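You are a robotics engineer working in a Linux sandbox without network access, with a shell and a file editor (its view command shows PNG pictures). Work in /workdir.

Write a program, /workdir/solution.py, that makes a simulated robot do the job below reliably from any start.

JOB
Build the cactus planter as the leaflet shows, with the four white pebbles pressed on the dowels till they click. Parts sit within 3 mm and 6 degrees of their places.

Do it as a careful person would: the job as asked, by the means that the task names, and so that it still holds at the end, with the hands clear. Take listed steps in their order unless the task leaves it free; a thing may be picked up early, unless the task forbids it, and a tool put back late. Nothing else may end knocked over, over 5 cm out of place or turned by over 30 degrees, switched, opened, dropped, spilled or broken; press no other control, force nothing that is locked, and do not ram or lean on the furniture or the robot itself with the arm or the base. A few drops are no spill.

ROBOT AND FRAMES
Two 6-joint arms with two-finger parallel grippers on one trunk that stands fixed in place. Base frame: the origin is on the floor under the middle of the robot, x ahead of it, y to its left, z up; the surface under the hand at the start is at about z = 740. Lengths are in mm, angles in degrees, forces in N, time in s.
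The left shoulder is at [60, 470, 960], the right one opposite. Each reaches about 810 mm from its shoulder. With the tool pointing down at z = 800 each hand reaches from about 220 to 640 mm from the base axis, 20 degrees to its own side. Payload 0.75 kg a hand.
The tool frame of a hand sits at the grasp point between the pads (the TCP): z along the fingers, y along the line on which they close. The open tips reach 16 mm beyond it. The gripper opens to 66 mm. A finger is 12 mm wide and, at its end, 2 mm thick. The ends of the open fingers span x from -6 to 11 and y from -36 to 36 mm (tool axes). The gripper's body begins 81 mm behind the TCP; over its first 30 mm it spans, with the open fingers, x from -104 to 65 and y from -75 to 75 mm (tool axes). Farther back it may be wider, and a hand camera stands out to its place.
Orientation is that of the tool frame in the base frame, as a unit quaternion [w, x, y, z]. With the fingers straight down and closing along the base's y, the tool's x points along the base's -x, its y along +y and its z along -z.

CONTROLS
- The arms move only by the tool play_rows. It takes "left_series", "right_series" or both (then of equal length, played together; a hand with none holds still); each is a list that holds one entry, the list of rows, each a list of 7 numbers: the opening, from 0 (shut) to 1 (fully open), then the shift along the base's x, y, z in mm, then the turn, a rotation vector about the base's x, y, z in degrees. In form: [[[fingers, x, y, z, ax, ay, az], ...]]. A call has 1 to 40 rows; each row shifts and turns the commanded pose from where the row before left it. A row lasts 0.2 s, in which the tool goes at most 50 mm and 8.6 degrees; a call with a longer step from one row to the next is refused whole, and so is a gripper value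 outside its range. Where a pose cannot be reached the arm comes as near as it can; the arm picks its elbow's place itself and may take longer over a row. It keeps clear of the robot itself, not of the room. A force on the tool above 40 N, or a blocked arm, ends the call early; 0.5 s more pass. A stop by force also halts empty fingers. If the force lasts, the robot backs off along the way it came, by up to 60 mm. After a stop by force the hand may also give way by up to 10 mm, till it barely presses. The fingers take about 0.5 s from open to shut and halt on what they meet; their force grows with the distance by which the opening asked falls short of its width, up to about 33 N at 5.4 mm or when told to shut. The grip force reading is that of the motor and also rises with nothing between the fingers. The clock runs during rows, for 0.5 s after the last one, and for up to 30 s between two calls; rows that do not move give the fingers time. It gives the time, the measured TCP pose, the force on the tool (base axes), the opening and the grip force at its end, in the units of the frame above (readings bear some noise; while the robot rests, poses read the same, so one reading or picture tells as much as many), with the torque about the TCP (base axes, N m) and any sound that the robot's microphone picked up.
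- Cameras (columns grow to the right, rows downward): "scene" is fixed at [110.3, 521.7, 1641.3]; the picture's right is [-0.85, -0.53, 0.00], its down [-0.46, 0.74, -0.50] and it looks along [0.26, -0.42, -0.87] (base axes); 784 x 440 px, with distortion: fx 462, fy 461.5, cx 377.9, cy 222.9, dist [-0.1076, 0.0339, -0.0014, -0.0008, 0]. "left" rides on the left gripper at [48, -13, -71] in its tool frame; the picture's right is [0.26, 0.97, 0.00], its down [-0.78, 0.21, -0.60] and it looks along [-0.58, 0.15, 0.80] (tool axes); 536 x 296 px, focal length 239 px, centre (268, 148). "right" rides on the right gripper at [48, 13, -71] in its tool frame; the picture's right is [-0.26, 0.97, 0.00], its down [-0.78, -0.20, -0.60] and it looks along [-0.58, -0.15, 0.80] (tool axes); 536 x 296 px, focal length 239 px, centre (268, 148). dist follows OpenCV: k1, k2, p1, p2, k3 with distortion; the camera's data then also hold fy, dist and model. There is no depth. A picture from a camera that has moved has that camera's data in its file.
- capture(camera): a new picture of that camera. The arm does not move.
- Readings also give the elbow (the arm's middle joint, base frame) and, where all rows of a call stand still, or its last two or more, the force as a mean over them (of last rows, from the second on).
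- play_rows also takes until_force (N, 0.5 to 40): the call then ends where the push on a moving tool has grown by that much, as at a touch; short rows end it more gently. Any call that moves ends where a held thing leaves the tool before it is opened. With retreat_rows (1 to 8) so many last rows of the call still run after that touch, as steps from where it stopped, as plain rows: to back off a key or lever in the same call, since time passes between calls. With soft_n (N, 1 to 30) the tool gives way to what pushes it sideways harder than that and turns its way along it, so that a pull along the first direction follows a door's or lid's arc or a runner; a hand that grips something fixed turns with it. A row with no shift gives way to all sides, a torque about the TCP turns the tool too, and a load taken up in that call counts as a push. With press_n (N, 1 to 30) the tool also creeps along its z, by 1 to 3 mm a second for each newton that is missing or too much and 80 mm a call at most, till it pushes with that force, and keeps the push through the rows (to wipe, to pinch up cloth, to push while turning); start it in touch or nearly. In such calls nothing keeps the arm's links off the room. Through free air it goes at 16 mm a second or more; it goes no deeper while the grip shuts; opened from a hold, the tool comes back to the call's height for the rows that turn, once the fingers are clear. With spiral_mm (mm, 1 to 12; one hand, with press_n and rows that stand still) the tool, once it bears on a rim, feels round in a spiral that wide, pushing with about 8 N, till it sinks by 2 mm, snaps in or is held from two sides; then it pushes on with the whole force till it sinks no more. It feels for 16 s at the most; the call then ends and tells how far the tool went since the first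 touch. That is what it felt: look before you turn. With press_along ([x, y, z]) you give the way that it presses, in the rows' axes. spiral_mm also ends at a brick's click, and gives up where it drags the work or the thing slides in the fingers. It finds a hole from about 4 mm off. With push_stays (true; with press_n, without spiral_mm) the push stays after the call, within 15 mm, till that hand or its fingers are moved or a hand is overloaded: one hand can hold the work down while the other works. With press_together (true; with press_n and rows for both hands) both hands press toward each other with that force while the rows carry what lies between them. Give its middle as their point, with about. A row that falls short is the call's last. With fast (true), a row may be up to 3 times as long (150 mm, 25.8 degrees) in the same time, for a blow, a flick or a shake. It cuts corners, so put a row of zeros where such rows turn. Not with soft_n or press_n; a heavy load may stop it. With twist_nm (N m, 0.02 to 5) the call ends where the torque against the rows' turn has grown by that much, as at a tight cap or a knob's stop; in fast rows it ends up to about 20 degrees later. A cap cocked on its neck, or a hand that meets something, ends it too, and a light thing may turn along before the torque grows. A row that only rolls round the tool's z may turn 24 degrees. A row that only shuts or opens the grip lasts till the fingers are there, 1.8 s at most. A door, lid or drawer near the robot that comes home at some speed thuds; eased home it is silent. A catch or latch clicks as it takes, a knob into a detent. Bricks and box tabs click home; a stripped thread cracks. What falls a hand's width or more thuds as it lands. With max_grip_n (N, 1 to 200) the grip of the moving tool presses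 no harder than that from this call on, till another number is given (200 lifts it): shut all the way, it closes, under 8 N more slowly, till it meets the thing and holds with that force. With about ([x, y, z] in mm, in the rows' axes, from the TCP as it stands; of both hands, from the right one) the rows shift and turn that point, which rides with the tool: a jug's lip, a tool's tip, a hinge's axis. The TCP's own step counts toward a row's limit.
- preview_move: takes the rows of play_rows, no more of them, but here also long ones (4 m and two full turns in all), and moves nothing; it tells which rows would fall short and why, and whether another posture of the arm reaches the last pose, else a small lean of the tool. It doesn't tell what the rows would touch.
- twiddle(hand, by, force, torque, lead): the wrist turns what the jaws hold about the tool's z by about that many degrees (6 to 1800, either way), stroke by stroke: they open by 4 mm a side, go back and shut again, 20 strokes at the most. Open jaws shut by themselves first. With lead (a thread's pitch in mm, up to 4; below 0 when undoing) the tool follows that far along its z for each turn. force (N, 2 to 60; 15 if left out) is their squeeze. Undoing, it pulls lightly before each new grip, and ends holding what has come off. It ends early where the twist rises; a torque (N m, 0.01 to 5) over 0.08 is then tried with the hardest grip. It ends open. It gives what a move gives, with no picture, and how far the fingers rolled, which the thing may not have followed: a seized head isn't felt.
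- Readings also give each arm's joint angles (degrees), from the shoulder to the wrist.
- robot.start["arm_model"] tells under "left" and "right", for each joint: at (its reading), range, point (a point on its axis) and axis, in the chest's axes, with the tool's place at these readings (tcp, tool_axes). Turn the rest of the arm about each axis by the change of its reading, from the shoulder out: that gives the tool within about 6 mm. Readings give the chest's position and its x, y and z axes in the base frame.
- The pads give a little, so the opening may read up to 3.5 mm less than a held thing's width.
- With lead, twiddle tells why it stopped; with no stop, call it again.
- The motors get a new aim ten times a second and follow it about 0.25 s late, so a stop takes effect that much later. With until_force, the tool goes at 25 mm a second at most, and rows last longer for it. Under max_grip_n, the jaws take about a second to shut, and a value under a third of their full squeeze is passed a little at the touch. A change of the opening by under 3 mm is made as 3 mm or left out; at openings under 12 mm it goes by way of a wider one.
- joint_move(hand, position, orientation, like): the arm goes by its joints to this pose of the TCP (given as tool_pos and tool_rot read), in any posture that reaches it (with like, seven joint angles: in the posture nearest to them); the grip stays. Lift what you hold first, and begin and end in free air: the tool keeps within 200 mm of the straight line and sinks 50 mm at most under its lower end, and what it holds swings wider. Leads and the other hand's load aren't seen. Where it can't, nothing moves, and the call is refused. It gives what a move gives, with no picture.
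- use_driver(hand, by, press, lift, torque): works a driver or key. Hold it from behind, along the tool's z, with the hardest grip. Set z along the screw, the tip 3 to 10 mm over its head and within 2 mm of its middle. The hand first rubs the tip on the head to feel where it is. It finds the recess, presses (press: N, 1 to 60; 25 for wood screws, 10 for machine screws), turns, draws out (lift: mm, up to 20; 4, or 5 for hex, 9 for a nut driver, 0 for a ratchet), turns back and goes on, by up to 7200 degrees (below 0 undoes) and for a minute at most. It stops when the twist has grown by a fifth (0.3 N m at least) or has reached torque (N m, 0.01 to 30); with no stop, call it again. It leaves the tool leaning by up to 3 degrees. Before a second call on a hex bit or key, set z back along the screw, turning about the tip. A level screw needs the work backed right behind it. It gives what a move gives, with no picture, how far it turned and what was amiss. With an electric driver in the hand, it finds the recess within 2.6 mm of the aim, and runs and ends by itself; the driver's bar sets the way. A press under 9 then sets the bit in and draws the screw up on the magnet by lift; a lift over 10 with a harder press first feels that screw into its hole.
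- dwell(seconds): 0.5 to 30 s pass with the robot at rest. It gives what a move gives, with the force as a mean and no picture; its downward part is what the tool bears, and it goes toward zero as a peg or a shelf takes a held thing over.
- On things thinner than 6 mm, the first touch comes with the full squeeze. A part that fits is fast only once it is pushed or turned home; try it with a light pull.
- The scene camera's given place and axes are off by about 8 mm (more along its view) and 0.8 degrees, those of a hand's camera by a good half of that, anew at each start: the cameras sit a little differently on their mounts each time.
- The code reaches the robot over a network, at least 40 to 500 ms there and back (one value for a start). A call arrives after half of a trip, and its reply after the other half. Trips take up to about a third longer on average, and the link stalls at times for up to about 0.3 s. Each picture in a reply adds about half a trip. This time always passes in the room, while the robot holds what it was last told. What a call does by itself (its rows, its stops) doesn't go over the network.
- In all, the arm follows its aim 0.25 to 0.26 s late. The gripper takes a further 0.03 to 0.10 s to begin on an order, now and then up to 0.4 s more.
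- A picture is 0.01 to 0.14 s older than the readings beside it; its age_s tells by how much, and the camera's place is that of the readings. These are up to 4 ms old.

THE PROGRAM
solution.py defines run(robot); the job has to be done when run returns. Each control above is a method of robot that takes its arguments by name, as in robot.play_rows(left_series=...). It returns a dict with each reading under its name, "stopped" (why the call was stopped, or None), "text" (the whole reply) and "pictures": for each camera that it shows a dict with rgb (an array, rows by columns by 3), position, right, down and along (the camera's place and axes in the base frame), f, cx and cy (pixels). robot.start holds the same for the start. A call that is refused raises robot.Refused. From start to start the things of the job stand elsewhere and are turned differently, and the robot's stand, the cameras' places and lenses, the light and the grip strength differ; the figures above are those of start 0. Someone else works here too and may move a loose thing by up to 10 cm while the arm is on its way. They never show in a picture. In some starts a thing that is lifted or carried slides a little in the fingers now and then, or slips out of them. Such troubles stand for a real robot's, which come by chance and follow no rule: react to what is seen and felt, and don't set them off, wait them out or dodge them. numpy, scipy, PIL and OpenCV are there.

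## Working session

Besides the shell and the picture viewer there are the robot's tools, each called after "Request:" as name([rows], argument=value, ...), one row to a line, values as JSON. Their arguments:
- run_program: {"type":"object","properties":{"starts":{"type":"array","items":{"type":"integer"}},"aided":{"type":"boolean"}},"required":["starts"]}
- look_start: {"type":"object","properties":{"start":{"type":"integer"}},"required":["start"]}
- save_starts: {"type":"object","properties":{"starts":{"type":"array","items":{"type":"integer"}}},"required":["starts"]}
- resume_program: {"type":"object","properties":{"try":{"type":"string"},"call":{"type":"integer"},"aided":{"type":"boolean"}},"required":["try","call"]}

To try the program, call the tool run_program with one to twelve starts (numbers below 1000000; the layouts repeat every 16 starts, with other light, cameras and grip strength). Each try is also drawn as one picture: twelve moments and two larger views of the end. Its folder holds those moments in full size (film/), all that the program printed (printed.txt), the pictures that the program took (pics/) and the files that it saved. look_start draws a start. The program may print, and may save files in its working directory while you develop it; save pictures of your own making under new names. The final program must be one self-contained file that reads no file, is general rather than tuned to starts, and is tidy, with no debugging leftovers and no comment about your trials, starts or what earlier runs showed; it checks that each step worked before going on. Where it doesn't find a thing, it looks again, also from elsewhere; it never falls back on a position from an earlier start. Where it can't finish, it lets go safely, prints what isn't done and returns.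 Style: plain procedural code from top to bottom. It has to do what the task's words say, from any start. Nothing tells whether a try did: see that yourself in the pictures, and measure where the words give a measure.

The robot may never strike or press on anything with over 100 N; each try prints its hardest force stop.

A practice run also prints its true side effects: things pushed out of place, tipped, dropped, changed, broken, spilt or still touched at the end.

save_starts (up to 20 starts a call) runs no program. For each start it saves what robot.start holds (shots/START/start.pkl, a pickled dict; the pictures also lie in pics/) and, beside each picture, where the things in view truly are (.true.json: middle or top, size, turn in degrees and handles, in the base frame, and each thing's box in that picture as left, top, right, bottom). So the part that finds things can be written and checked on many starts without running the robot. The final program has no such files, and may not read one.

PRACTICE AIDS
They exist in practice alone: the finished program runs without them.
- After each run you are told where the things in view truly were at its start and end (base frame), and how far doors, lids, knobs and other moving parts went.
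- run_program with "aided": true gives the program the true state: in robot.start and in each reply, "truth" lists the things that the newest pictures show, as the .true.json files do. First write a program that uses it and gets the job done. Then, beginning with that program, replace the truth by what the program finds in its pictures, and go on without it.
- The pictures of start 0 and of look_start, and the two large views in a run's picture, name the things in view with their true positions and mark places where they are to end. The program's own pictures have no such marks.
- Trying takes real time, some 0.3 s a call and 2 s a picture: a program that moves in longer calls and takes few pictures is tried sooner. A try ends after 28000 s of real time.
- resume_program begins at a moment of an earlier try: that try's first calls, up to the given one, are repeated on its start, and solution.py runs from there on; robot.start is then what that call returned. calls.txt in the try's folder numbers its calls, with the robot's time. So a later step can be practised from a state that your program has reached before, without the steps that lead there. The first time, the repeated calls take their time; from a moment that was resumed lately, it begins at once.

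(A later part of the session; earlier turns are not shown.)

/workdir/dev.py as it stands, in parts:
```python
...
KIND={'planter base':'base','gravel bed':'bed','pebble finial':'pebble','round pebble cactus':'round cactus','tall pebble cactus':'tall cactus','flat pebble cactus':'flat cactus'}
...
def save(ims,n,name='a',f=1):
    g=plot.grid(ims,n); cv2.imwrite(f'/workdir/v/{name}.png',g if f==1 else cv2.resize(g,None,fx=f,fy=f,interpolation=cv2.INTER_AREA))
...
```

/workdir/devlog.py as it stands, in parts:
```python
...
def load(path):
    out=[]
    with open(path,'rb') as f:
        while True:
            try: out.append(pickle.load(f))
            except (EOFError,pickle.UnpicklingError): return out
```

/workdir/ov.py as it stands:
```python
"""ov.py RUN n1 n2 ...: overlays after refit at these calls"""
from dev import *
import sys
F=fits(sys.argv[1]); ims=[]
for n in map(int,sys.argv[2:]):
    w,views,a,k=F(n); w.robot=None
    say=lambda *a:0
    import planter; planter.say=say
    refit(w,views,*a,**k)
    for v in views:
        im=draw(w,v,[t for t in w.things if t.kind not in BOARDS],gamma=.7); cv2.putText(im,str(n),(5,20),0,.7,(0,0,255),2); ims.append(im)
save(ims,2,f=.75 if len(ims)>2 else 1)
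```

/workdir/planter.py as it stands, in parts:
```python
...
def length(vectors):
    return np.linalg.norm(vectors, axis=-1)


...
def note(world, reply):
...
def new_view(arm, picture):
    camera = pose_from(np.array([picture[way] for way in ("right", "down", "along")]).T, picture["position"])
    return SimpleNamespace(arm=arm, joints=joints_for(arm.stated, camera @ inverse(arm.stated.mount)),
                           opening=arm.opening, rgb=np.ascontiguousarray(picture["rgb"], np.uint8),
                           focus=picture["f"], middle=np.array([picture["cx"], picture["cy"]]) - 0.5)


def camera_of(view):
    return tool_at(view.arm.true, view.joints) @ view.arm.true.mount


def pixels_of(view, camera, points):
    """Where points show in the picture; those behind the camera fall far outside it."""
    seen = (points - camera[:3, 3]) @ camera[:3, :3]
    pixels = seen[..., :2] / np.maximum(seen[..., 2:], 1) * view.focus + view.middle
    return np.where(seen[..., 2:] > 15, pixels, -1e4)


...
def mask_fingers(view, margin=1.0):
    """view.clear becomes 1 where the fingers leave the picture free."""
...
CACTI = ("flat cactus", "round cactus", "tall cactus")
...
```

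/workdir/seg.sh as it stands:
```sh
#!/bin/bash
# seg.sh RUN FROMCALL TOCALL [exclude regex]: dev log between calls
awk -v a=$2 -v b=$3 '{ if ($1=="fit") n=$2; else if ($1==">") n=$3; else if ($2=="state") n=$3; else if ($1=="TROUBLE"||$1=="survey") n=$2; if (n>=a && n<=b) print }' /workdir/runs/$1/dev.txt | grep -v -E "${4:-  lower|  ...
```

View /workdir/v/a.png

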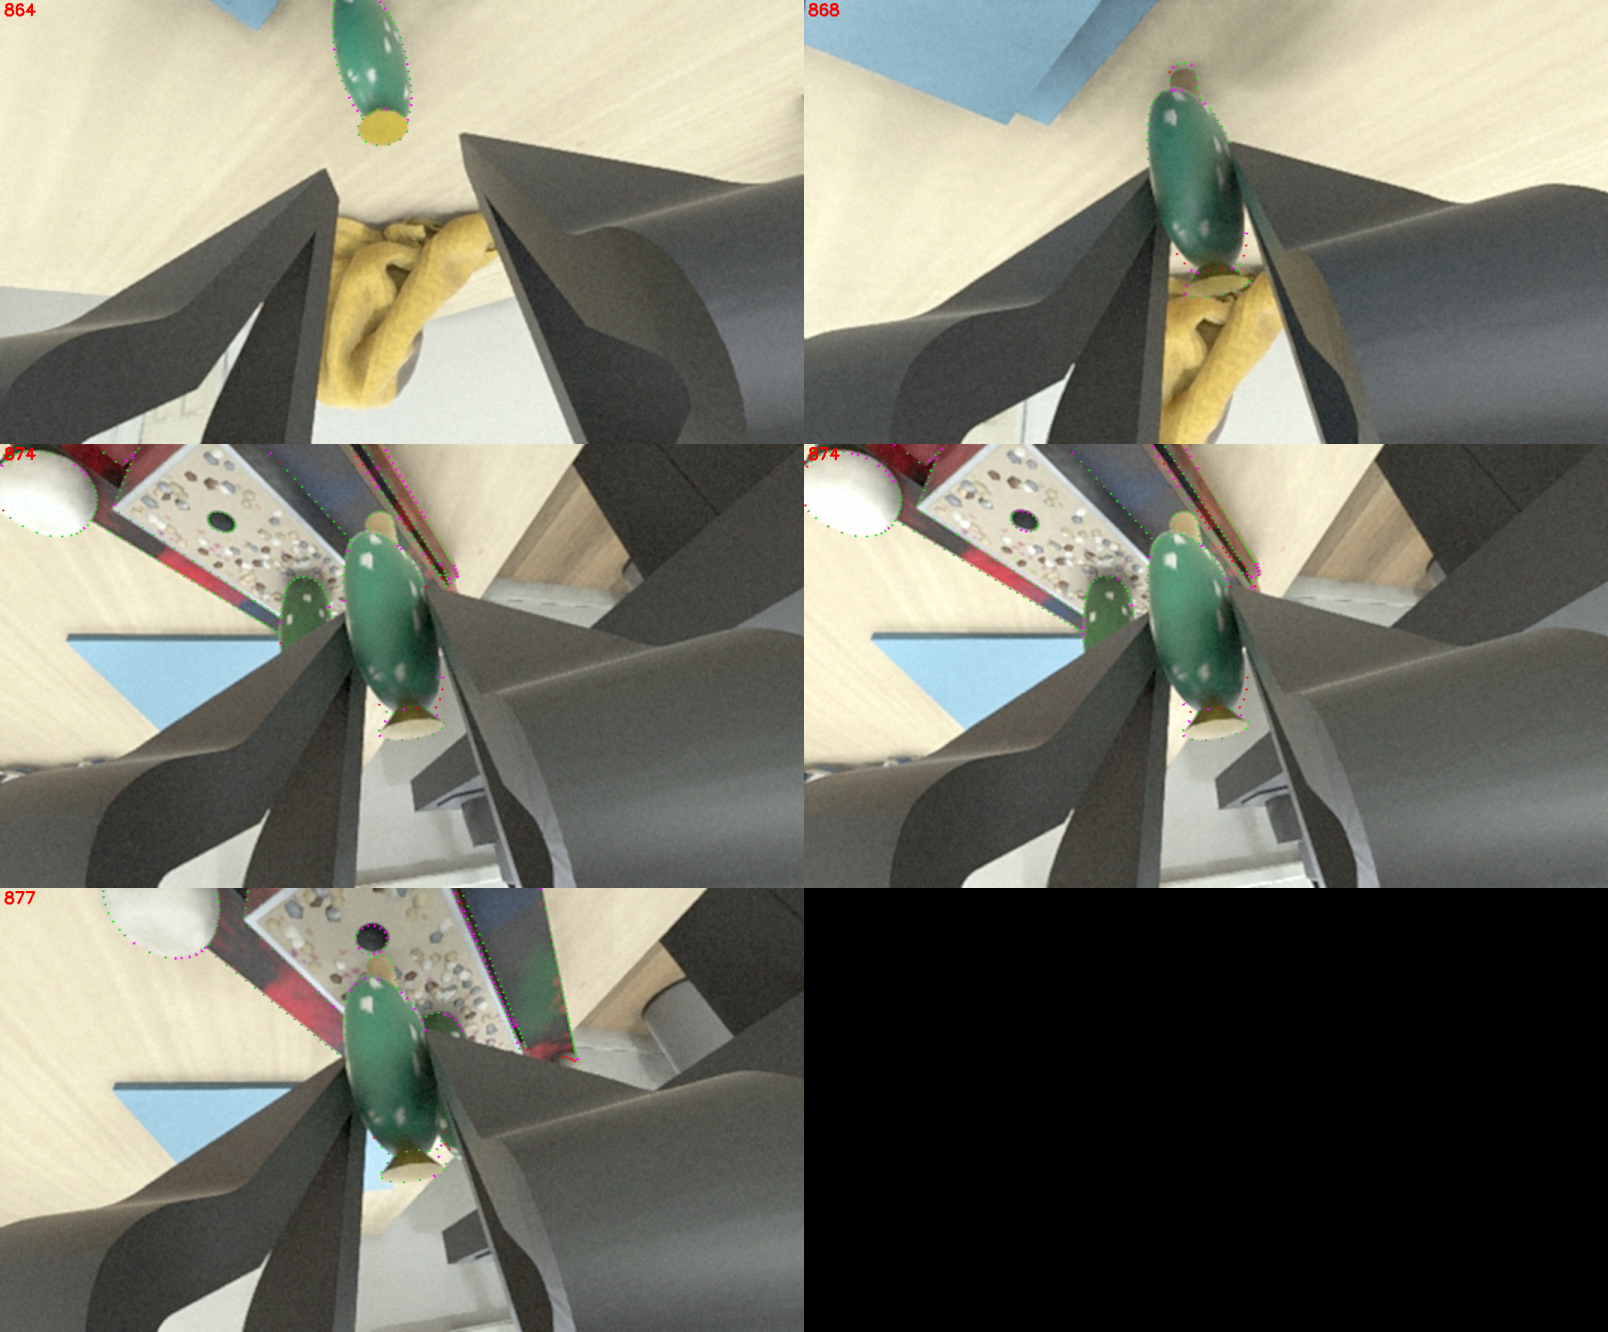

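```bash
cd /workdir && grep -h -E '(gripped|SEATED) .* cactus' runs/025_*/dev.txt | sed -e 's/  */ /g' -e 's/\[ /[/g' | awk '{k=$4; printf "%s %s %s %s\n", k, $2, $NF, $(NF-3)}' | sort -s -k1,2 | awk '{if($1$2!=p){printf "\n%s %s: ",$1,$2; p=$1$2} printf "%s(t%s) ",$3,$4}'; echo; grep -h -B12 'gripped.* cactus' runs/025_*/dev.txt | grep -E ' grip ' | cut -c1-36 | tr '\n' ';'; echo; ./seg.sh 025_start67 640 662 '  align |  lower| fit .* (long|short|pebble)'; ./seg.sh 025_start67 475 490; ./seg.sh 025_start66 64 100
```

```text
flat SEATED: 2(t0) -2(t0) 10(t0) -0(t0) -1(t0) 4(t0) 
flat gripped: 2(t2) 12(t1) 1(t2) -2(t2) 10(t1) -1(t4) -4(t1) -2(t2) -1(t0) -3(t1) 3(t0) 
round SEATED: -3(t0) 4(t0) -10(t0) 1(t0) 11(t0) 4(t0) 
round gripped: -2(t0) -7(t1) 4(t0) -10(t1) -13(t1) 1(t1) 11(t1) 4(t0) 
tall SEATED: 56(t79) -14(t0) 12(t0) -14(t0) -4(t0) -8(t0) -4(t0) 
tall gripped: 3(t3) -14(t0) 8(t1) 12(t1) -13(t3) -4(t2) -9(t1) -4(t1) 
 grip 27.3 of 28.5 tilt 35.0 joints ; grip 16.5 of 17.6 tilt 21.0 joints ; grip 27.0 of 28.5 tilt 21.0 joints ; grip 19.7 of 20.5 tilt 21.0 joints ; grip 17.7 of 22.62 tilt 28.0 joints; grip 27.3 of 28.56 tilt 28.0 joints; grip 19.6 of 21.29 tilt 21.0 joints; grip 17.8 of 19.02 tilt 49.0 joints; grip 16.4 of 17.6 tilt 28.0 joints ; grip 19.2 of 20.74 tilt 35.0 joints; grip 19.2 of 20.5 tilt 35.0 joints ; grip 28.6 of 30.74 tilt 49.0 joints; grip 29.0 of 30.05 tilt 28.0 joints; grip 16.4 of 19.02 tilt 42.0 joints; grip 16.6 of 17.6 tilt 21.0 joints ; grip 20.4 of 20.74 tilt 35.0 joints; grip 27.4 of 28.5 tilt -35.0 joints; grip 20.0 of 21.29 tilt 28.0 joints; grip 17.2 of 19.02 tilt 28.0 joints; grip 17.2 of 19.02 tilt 28.0 joints; grip 16.6 of 17.6 tilt 28.0 joints ; grip 19.6 of 20.74 tilt 28.0 joints; grip 26.9 of 28.5 tilt 21.0 joints ; grip 16.6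 of 17.6 tilt 21.0 joints ; grip 27.8 of 28.85 tilt 21.0 joints; grip 19.3 of 20.5 tilt 28.0 joints ; grip 17.4 of 19.02 tilt 21.0 joints;
 fit 640 base [0. 0.] [-0.01 0.01 -0.46 0.33 -1.5 -0.03]
 > SEATED 640 bed true-mine [-3.1 1.9 1.] z 784.0 tilt 0 /0 dyaw -0 
=== state 640 t 1137.3
 recognise tall cactus 0.65 [591.17 -310.13 783.61] 0.05
take tall cactus right cost 0.44
 fit 648 tall cactus [241.07 0.84] [0.01 0.01 -0.88 -1.28 -0.15 0.02]
 fit 650 tall cactus [156.1 0.84] [-0. -0. -0.33 -0.28 0.03 0.02]
 grip 19.2 of 20.74 tilt 35.0 joints [27.08 48.88 73.67 -39.45 57.67 101.6]
 fit 655 tall cactus [271.33 0.74] [-0.72 -0.27 -0.35 0.33 -0.28 -0.29]
 > gripped 655 tall cactus true-mine [8.9 0.6 1.4] z 776.0 tilt 1 /0 dyaw 8 
 fit 657 tall cactus [266.62 0.83] [-0.75 1.45 0. 1.78 0.54 1.08]
 hold 271.33 0.73 0.83 
 fit 661 tall cactus [267.22 0.85] [-0.6 1.07 0.01 1.76 0.57 1.14]
 hold 271.33 0.68 0.85 SLID
 fit 661 base [113.38 0.05] [-0.01 0.02 0.48 -1.82 -0.36 -0.02]
TROUBLE 661 the planter is not where it was
 > PRESSED 483 pebble true-mine [-0.4 -0.6 0.] z 807.0 tilt 0 /0 dyaw 33 
=== state 483 t 820.0
 recognise pebble 0.6 [500.48 28.7 751.4] 90.11
move part pebble
TROUBLE 489 the pebble is out of reach
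survey 64 doubted [] missing []
=== state 64 t 126.1
site [410. -15.] -56.31 14.06 stay 48.22 ['long slat']
 recognise long slat 0.86 [398.54 39.29 749.86] 3.27
move part long slat
take long slat left cost 0.9
 fit 72 long slat [485.14 0.93] [-0.59 -0.9 -0.03 -1.01 0.06 -0.11]
 fit 74 long slat [513.47 0.76] [0. -0.04 0.38 0.09 0.21 -0.]
 grip 21.0 of 22 tilt 0.0 joints [50.48 53.12 63.35 2.4 65.49 135.63]
 fit 79 long slat [481.08 0.72] [-0.01 -1.15 0.28 0.01 0.68 0.19]
 > gripped 79 long slat true-mine [-23.9 -16.4 3.3] z 750.0 tilt 2 /1 dyaw 0 
 fit 81 long slat [489.33 0.83] [0.13 -2. -0.38 1.59 -0.34 1.24]
 hold 475.82 0.7 0.83 SLID
 fit 83 long slat [486.35 1.] [0.18 0.83 0.1 1.56 -0.09 0.29]
 hold 489.33 1.0 1.0 
 recognise long slat 0.98 [472.49 151.71 753.56] 0.19
site [410. -15.] -56.32 12.25 stay 48.47 []
take base left cost 0.26
 fit 97 base [672.17 0.15] [0. -0.02 2.63 4.38 2.34 0.04]
TROUBLE 97 the base is not where it was
```

```bash
cd /workdir && ./seg.sh 025_start66 305 730 '  align |  lower| fit |hold|state|gripped' | cut -c1-110 | head -70; ./seg.sh 025_start69 290 470 '  align |  lower| fit |hold|state|gripped' | cut -c1-110; ./seg.sh 025_start64 760 934 '  align |  lower| fit |hold|state' | cut -c1-110
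```

```text
 seat gap 0.97 [-1.28 -0.12 0.13] [-0.96 -1.81 -1.14]
 > SEATED 321 short slat true-mine [-0.5 0.6 0.4] z 777.0 tilt 0 /0 dyaw 0 
move part short slat
take short slat left cost 31.72
 grip 21.0 of 22 tilt -21.0 joints [16.93 55.35 61.13 21.86 52.66 124.32]
 recognise short slat 0.95 [530.89 224.2 753.8] 0.61
move part short slat
take short slat left cost 30.34
 grip 21.0 of 22 tilt 0.0 joints [26.27 50.29 67.19 2.09 64.85 42.48]
 recognise short slat 0.93 [530.43 223.8 753.79] 0.82
move part short slat
take short slat left cost 30.47
 grip 21.0 of 22 tilt 0.0 joints [26.61 49.72 68.99 2.44 64.13 -142.79]
 recognise short slat 0.96 [527.82 231.92 754.02] 0.31
move part short slat
take short slat left cost 30.12
 grip 21.0 of 22 tilt 0.0 joints [25.92 47.94 71.77 2.7 62.53 -132.87]
 recognise short slat 0.92 [525.67 227.59 753.83] 0.49
move part short slat
take short slat left cost 30.46
 grip 21.0 of 22 tilt 0.0 joints [26.24 49.18 69.4 2.26 64.03 8.18]
 recognise short slat 0.99 [530.78 210.42 753.9] 0.32
move part short slat
take short slat left cost 30.21
 grip 21.0 of 22 tilt 0.0 joints [27.89 51.37 65.13 2.54 66.26 -94.73]
 recognise short slat 0.97 [533.68 204.9 754.01] 0.19
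move part short slat
take short slat left cost 30.11
 grip 21.0 of 22 tilt 0.0 joints [28.22 52.36 62.8 2.39 66.92 -79.84]
 recognise short slat 0.99 [516.43 214.22 753.9] 0.38
move part short slat
take short slat left cost 30.2
 grip 21.0 of 22 tilt 0.0 joints [28.26 48.1 71.31 2.43 62.75 -96.94]
 recognise short slat 0.92 [515.74 211.18 754.27] 0.51
move part short slat
take short slat left cost 30.23
 grip 21.0 of 22 tilt 0.0 joints [28.37 49.06 70.04 2.9 63.6 -31.2]
 recognise short slat 0.94 [507.02 213.23 754.17] 0.02
move part short slat
take short slat left cost 30.08
 grip 21.0 of 22 tilt 0.0 joints [28.27 47.4 73.31 2.62 62.07 68.97]
 recognise short slat 0.93 [525.91 208.6 754.12] 0.21
move part short slat
take short slat left cost 30.1
 grip 21.0 of 22 tilt 0.0 joints [28.25 50.51 66.7 2.6 65.64 -118.45]
 recognise short slat 0.91 [517.92 203.48 754.26] 0.14
move part short slat
take short slat left cost 30.12
 grip 21.0 of 22 tilt 0.0 joints [29.11 49.06 69.54 2.69 64.04 -124.69]
 recognise short slat 0.92 [527.7 194.14 754.28] 0.36
move part short slat
take short slat left cost 30.2
 grip 21.0 of 22 tilt 0.0 joints [29.24 52.89 62.23 2.52 67.01 8.63]
 recognise short slat 0.93 [529.43 204.15 754.2] 0.18
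move part short slat
take short slat left cost 30.21
 grip 21.0 of 22 tilt 0.0 joints [28.28 51.87 64.05 2.26 66.09 5.54]
 recognise short slat 0.93 [518.34 192.03 754.14] 0.04
move part short slat
take short slat left cost 9.7
 grip 21.0 of 22 tilt 7.0 joints [29.89 49.62 69.19 2.66 56.53 0.94]
 recognise short slat 0.77 [319.71 135.59 746.53] 0.57
take short slat right cost 6.36
 grip 21.0 of 22 tilt -21.0 joints [64.14 63.63 45.67 10.17 53.29 145.26]
 > aligned 730 short slat true-mine [0.7 0.2 0.2] z 817.0 tilt 1 /0 dyaw -0 
 entry gap -0.33 joints [47.03 35.85 88.16 -9.52 34.99 -164.33]
 seat gap 0.85 [-1.41 0.11 0.03] [0.44 -1.41 -1.08]
 > SEATED 302 short slat true-mine [-0.4 -0.6 0.5] z 777.0 tilt 0 /0 dyaw -0 
move part short slat
take short slat left cost 31.29
 grip 20.8 of 22 tilt 0.0 joints [-1.06 31.01 108.13 1.66 39.08 131.76]
 recognise short slat 0.84 [606.04 421.77 746.18] 5.35
move part short slat
take short slat left cost 30.73
 grip 20.8 of 22 tilt 0.0 joints [5.63 53.41 63.31 1.64 61.51 -78.73]
 recognise short slat 0.98 [617.85 364.29 746.31] 0.39
move part short slat
take short slat left cost 30.31
 grip 20.8 of 22 tilt 7.0 joints [8.78 57.19 55.61 9.34 65. -82.65]
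 recognise short slat 0.93 [613.76 389.48 746.33] 0.57
move part short slat
take short slat left cost 30.93
 grip 20.8 of 22 tilt 7.0 joints [6.26 54.24 61.44 9.7 60.34 -75.47]
 recognise short slat 0.87 [537.1 231.88 754.25] 1.0
move part short slat
take short slat left cost 30.11
 grip 20.8 of 22 tilt 0.0 joints [26.55 49.14 70.07 1.63 59.69 128.49]
 recognise short slat 0.92 [530.27 228.97 754.19] 0.34
move part short slat
take short slat left cost 11.93
 grip 20.8 of 22 tilt 0.0 joints [27.47 49.1 69.71 1.73 59.27 -5.91]
 recognise short slat 0.76 [320.97 145.03 745.95] 0.66
take short slat right cost 8.72
 grip 20.8 of 22 tilt 21.0 joints [62.98 68.35 34.9 12.16 60.23 -36.07]
 seat gap 2.08 [0.05 -0.1 0.02] [-2.43 -2.3 -0.12]
 > SEATED 764 flat cactus true-mine [-1.7 2.3 0.6] z 825.0 tilt 0 /0 dyaw 2 
 recognise tall cactus 0.87 [318.28 -9.94 750.47] 90.35
move part tall cactus
take tall cactus left cost 37.04
take tall cactus left cost 35.53
TROUBLE 775 the tall cactus is out of reach
 there long slat 544.86 0.29
 there long slat 361.36 0.49
 there short slat 571.05 0.76
 there short slat 566.74 0.64
 there long slat 1538.5 0.7
 there long slat 1760.79 0.74
 there pebble 594.07 0.85
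 there pebble 429.06 0.91
 there pebble 510.89 0.84
 there pebble 475.79 0.9
 there bed 1917.13 0.89
 there round cactus 1040.11 0.82
 there flat cactus 999.1 0.81
 recognise long slat 0.53 [219.37 -1.34 750.68] 96.78
 recognise tall cactus 0.63 [313.44 -8.27 749.52] 89.24
survey 837 doubted ['long slat'] missing []
move part long slat
take long slat left cost 31.18
 grip 0.0 of 22 tilt 0.0 joints [73.09 41.1 83. -11.28 54.94 0.08]
TROUBLE 855 the long slat was not gripped
TROUBLE 872 the left arm stopped: stopped in row 4 (left hand): the force on the tool passed its limit at 47 N
 there long slat 294.71 0.64
 there short slat 654.38 0.76
 there short slat 760.3 0.65
 there long slat 1426.98 0.65
 there long slat 1580.29 0.63
 there pebble 514.67 0.87
 there pebble 564.47 0.8
 there pebble 440.86 0.88
 there pebble 486.17 0.89
 there bed 1773.29 0.85
 there round cactus 922.57 0.82
 there flat cactus 1180.67 0.7
 recognise long slat 0.55 [211.05 239.59 740.52] 23.35
 recognise tall cactus 0.66 [312.65 -7.96 749.33] 81.17
survey 934 doubted [] missing []
move part long slat
TROUBLE 934 the long slat is out of reach
```

```bash
cd /workdir && grep -h 'recognise round' runs/025_start69/dev.txt; ./seg.sh 025_start69 1044 1295 '  lower|state|there|recognise [lsfpt]' | cut -c1-120 | head -50;  python - <<'E'
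import devlog
L=devlog.load('/workdir/runs/025_start69/log.pkl'); last=None
for i,(n,kw,r,t) in enumerate(L):
    b=[x for x in r.get('truth',[]) if x['name'].startswith('round')]
    if b and (b[0]['centre'],b[0]['yaw'])!=last: print(i,b[0] if last is None else (b[0]['centre'],b[0]['yaw'],b[0]['tilt'])); last=(b[0]['centre'],b[0]['yaw'])
E
python ov.py 025_start69 1069 1071
```

```text
  recognise round cactus 0.67 [ 393.18 -190.83  761.  ] 119.45
  recognise round cactus 0.68 [ 393.04 -189.59  760.53] 120.93
  recognise round cactus 0.73 [ 392.99 -188.02  761.32] 120.86
  recognise round cactus 0.68 [ 393.75 -187.08  760.37] 121.29
  recognise round cactus 0.71 [ 393.29 -187.92  761.25] 120.18
  recognise round cactus 0.68 [ 393.85 -187.04  760.39] 121.18
  recognise round cactus 0.71 [ 392.86 -186.45  761.4 ] 120.77
  recognise round cactus 0.7 [ 393.58 -185.59  759.99] 121.0
 fit 1044 flat cactus [303.21 0.53] [-0.65 -0.53 -0.22 0.54 -0.07 -1.55]
 hold 305.88 0.66 0.53 
 recognise round cactus 0.68 [393.04 -189.59 760.53] 120.93
take round cactus right cost 8.83
 fit 1069 round cactus [224.77 0.71] [1.82 -0.53 0.53 -0.4 -3.14 -4.1]
 fit 1071 round cactus [234.68 0.92] [4.2 0.57 1.08 0.63 -0.49 0.29]
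 align [0.16 0.51 0.14] [-5.34 -0.67 -3.9]
 align [-0.1 0.35 0.38] [-4.12 -1.2 -2.1]
 align [-0.12 -0.77 0.] [-0.82 0.07 0.9]
 grip 24.0 of 31.44 tilt 49.0 joints [29.84 62.99 56.56 24.21 105.88 -154.47]
TROUBLE 1077 the round cactus was not gripped
 fit 1139 base [1346.93 0.8] [-0.06 -0.01 -0.18 -0.58 -2.4 0.05]
 recognise round cactus 0.73 [392.99 -188.02 761.32] 120.86
survey 1139 doubted [] missing []
 recognise round cactus 0.68 [393.75 -187.08 760.37] 121.29
take round cactus right cost 8.75
 fit 1147 round cactus [235.8 0.67] [2.01 -0.57 0.81 -0.21 -2.9 -4.53]
TROUBLE 1147 the round cactus is out of reach
 fit 1209 base [1298.96 0.81] [-0.03 -0.01 0.09 0.15 -0.61 0.06]
 recognise round cactus 0.71 [393.29 -187.92 761.25] 120.18
survey 1209 doubted [] missing []
 recognise round cactus 0.68 [393.85 -187.04 760.39] 121.18
take round cactus right cost 6.55
 fit 1217 round cactus [232.86 0.74] [1.17 -0.89 0.39 -0.57 -2.63 -4.08]
 fit 1219 round cactus [234.91 0.89] [1.15 1.33 1.63 0.28 -0.79 0.18]
 align [-0.02 0.73 0.14] [-6.08 -1.94 -4.24]
 align [0.08 0.06 0.09] [-3.96 -1.5 -2.34]
 align [0.19 -0.7 -0.23] [-1.23 -0.03 1.37]
 grip 24.0 of 31.01 tilt 49.0 joints [29.6 63.11 56.71 25.39 105.45 -152.75]
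TROUBLE 1225 the round cactus was not gripped
 fit 1287 base [1367.78 0.95] [-0.01 -0. -0.02 -0.24 -0.21 0.09]
 recognise round cactus 0.71 [392.86 -186.45 761.4] 120.77
survey 1287 doubted [] missing []
 recognise round cactus 0.7 [393.58 -185.59 759.99] 121.0
take round cactus right cost 6.31
 fit 1295 round cactus [235.03 0.78] [2.59 -0.69 0.59 -0.39 -2.43 -5.12]
TROUBLE 1295 the round cactus is out of reach
0 {'name': 'round pebble cactus', 'centre': [384.0, -193.0, 766.0], 'size': [32.0, 29.0, 51.0], 'yaw': 27.0, 'tilt': 119, 'foot_top_z': [737.0, 795.0]}
1048 ([385.0, -193.0, 766.0], 27.0, 119)
1075 ([385.0, -191.0, 766.0], 22.0, 118)
1076 ([385.0, -190.0, 766.0], 25.0, 119)
1223 ([385.0, -189.0, 766.0], 22.0, 119)
1224 ([385.0, -188.0, 766.0], 23.0, 119)
```

View /workdir/v/a.png

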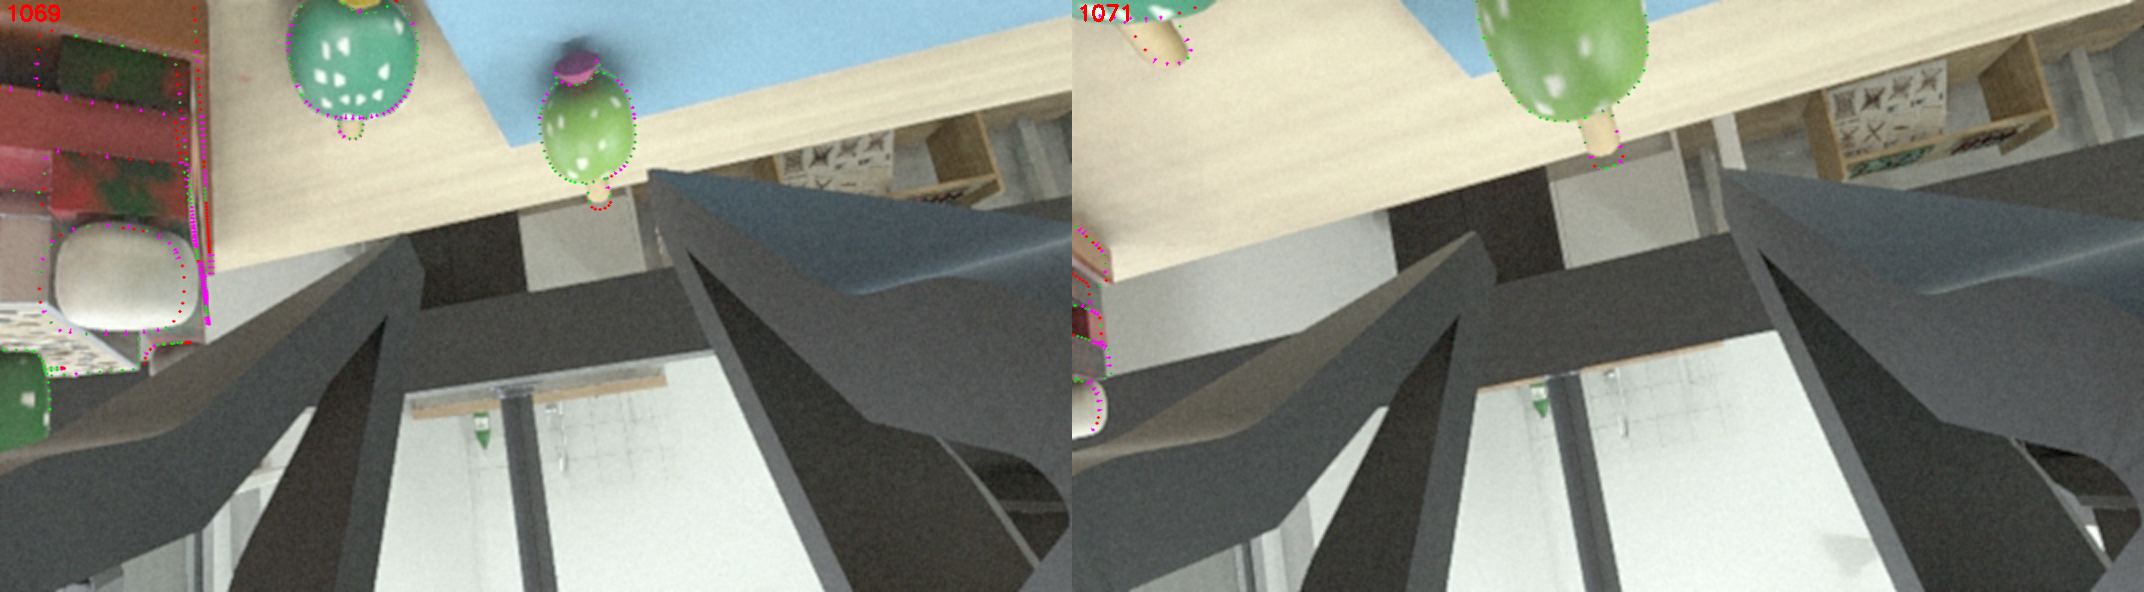

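```bash
cd /workdir && rm runs/025_start65/fits.pkl; cat lumpfit.py | head -60; cat > col.py <<'E'
"""collects cactus views: (kind, truth, world-frame camera, rgb, opening, held) into v/cacti.pkl"""
from dev import *
out=[]
for run in sorted(glob.glob('runs/025_*')):
    L=devlog.load(run+'/log.pkl'); states=sorted(int(p.split('_')[-1][:-4]) for p in glob.glob(run+'/state_*.pkl'))
    w=None; cur=None
    for n,(name,kw,r,t) in enumerate(L):
        s=max([x for x in states if x<=n],default=None)
        if s is None: continue
        if s!=cur: w=pickle.load(open(f'{run}/state_{s}.pkl','rb')); cur=s
        if 'left_tool_pos' in r: note(w,r)
        for h,p in r['pictures'].items():
            v=new_view(w.arms[h],p); cam=camera_of(v)
            for t in r['truth']:
                if 'cactus' in t['name'] and 'board' not in t['name']:
                    c=np.array(t['centre']); d=length(cam[:3,3]-c); px=pixels_of(v,cam,c)
                    if d<200 and 20<px[0]<516 and 15<px[1]<250:
                        if not hasattr(v,'clear'): mask_fingers(v)
                        out.append(dict(run=run[-2:],n=n,kind=KIND[t['name']],truth=t,cam=cam,rgb=v.rgb,clear=v.clear.astype(np.float16),opening=v.opening,d=d,px=px,hand=h,table=w.arms[h].table_colour,focus=v.focus,middle=v.middle))
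pickle.dump(out,open('v/cacti.pkl','wb')); print(len(out))
ims=[]
for k in CACTI:
    S=sorted([o for o in out if o['kind']==k and o['d']<100 and o['opening']<30],key=lambda o:o['run']); seen=set()
    for o in S:
        if o['run'] in seen or len(seen)==5: continue
        seen.add(o['run']); im=cv2.getRectSubPix(o['rgb'][...,::-1].copy(),(130,200),(float(o['px'][0]),float(o['px'][1]+10))); ims.append(cv2.resize((255*(im/255.)**.7).astype(np.uint8),None,fx=2.2,fy=2.2,interpolation=cv2.INTER_CUBIC))
    ims+=[ims[-1]*0]*(5-len(seen))
save(ims,5)
E
python col.py
```

```text
from closeups import *
from scipy.optimize import least_squares
import planter, sys
def verts(kind,x,N=24):
    """x: radii of rings, then half height scale, then harmonics"""
    zs=Z[kind]; r=x[:len(zs)]; h=x[len(zs):]
    a=np.arange(N)*2*np.pi/N
    f=1+sum(h[2+2*k]*np.cos((k+1)*a)+h[3+2*k]*np.sin((k+1)*a) for k in range(3))
    zz=np.where(zs>0,zs*(1+h[0]),zs*(1+h[1]))
    return np.vstack([np.c_[ri*f*np.cos(a),ri*f*np.sin(a)*OV[kind],np.full(N,z)] for ri,z in zip(r,zz)])
U=np.array([-1,-.9,-.7,-.4,0,.4,.7,.9,1])
Z={'pebble':U*10,'round cactus':U*16,'tall cactus':U*27.5,'flat cactus':U*22}
OV={'pebble':1,'round cactus':29/31,'tall cactus':21/24,'flat cactus':18/33}
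R0=np.array([.45,.66,.85,.97,1,.93,.74,.47,.18])
X0={'pebble':np.array([8.6,9.6,10.8,11.6,11.8,11.6,10.8,9.6,8.6]),'round cactus':R0*15.5,'tall cactus':R0*12,'flat cactus':R0*16.5}
def gather(kind):
    out=[]
    for s in (48,51,53,54,58,59):
        w,C=closeups(f'020_start{s}')
        for t,vs in C:
            if KIND.get(t['name'])==kind and t['tilt']<1:
                th=min([th for th in w.things if th.kind==kind],key=lambda th:length(th.pose[:2,3]-t['centre'][:2]))
                z=750+8*(t['centre'][2]>755) if kind=='pebble' else t['foot_top_z'][0]+STEM-Z[kind][0]
                th.pose=flat_pose(*th.pose[:2,3],z,t['yaw']*DEG); out.append((w,th,vs,t))
    return out
def fit(kind):
    D=gather(kind); x=np.r_[X0[kind],np.zeros(8)]; x0=x.copy(); col=SHAPES[kind][0].colour; rest=SHAPES[kind][1:]
    for it in range(4):
        SHAPES[kind]=[solid(verts(kind,x),col)]+rest; E=[]
        for i,(w,th,vs,t) in enumerate(D):
            loosen(w,th,doubts(2,.1 if kind=='pebble' else .5,.1,.1)); adjust(w,vs,[th],[6,3.9,3,2],False)
            for v in vs:
                e=find_edges(w,v,[th],2.5); m=(e.trust>.3)&(e.colour==COLOURS.index(col))
                if m.sum()>8: E.append((i,v,camera_of(v),th.pose.copy(),e.normals[m],((e.pixels+e.normals*e.off[:,None])*e.normals).sum(1)[m],e.scale[m],np.sqrt(e.trust*np.minimum(e.span/3,1))[m]))
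        def res(p):
            V=verts(kind,p[:len(x)]); o=[]
            for i,v,cam,pose,n,d,sc,wt in E:
                px=pixels_of(v,cam,apply(pose,V)+np.r_[p[len(x)+2*i:len(x)+2*i+2],0]); o.append(((px@n.T).max(0)-d)/sc*wt)
            return np.r_[np.concatenate(o),(p[:len(x)]-x0)*np.r_[np.full(9,.3),5,5,100,100,1,1,1,1]]
        r0=res(np.r_[x,np.zeros(2*len(D))]); s=least_squares(res,np.r_[x,np.zeros(2*len(D))],loss='cauchy',f_scale=.4,max_nfev=12,diff_step=None,x_scale=np.r_[np.ones(9),np.full(8,.08),np.ones(2*len(D))]); x=s.x[:len(x)]
        print(kind,len(D),len(E),'mad %.2f -> %.2f'%(np.median(abs(r0)),np.median(abs(s.fun))),x[:9],(x[9:]*100).round(1),flush=True)
    print([ (t['foot_top_z'],t['size']) for w,th,vs,t in D][:2], np.ptp(verts(kind,x),axis=0))
    return D
if __name__=='__main__':
    ims=[]
    for kind in Z:
        D=fit(kind)
        for w,th,vs,t in D[:2]:
            for v in (vs*3)[:3]: ims.append(draw(w,v,[th],z=3,crop=(th.pose[:3,3],128)))
    save(ims,6)
774
```

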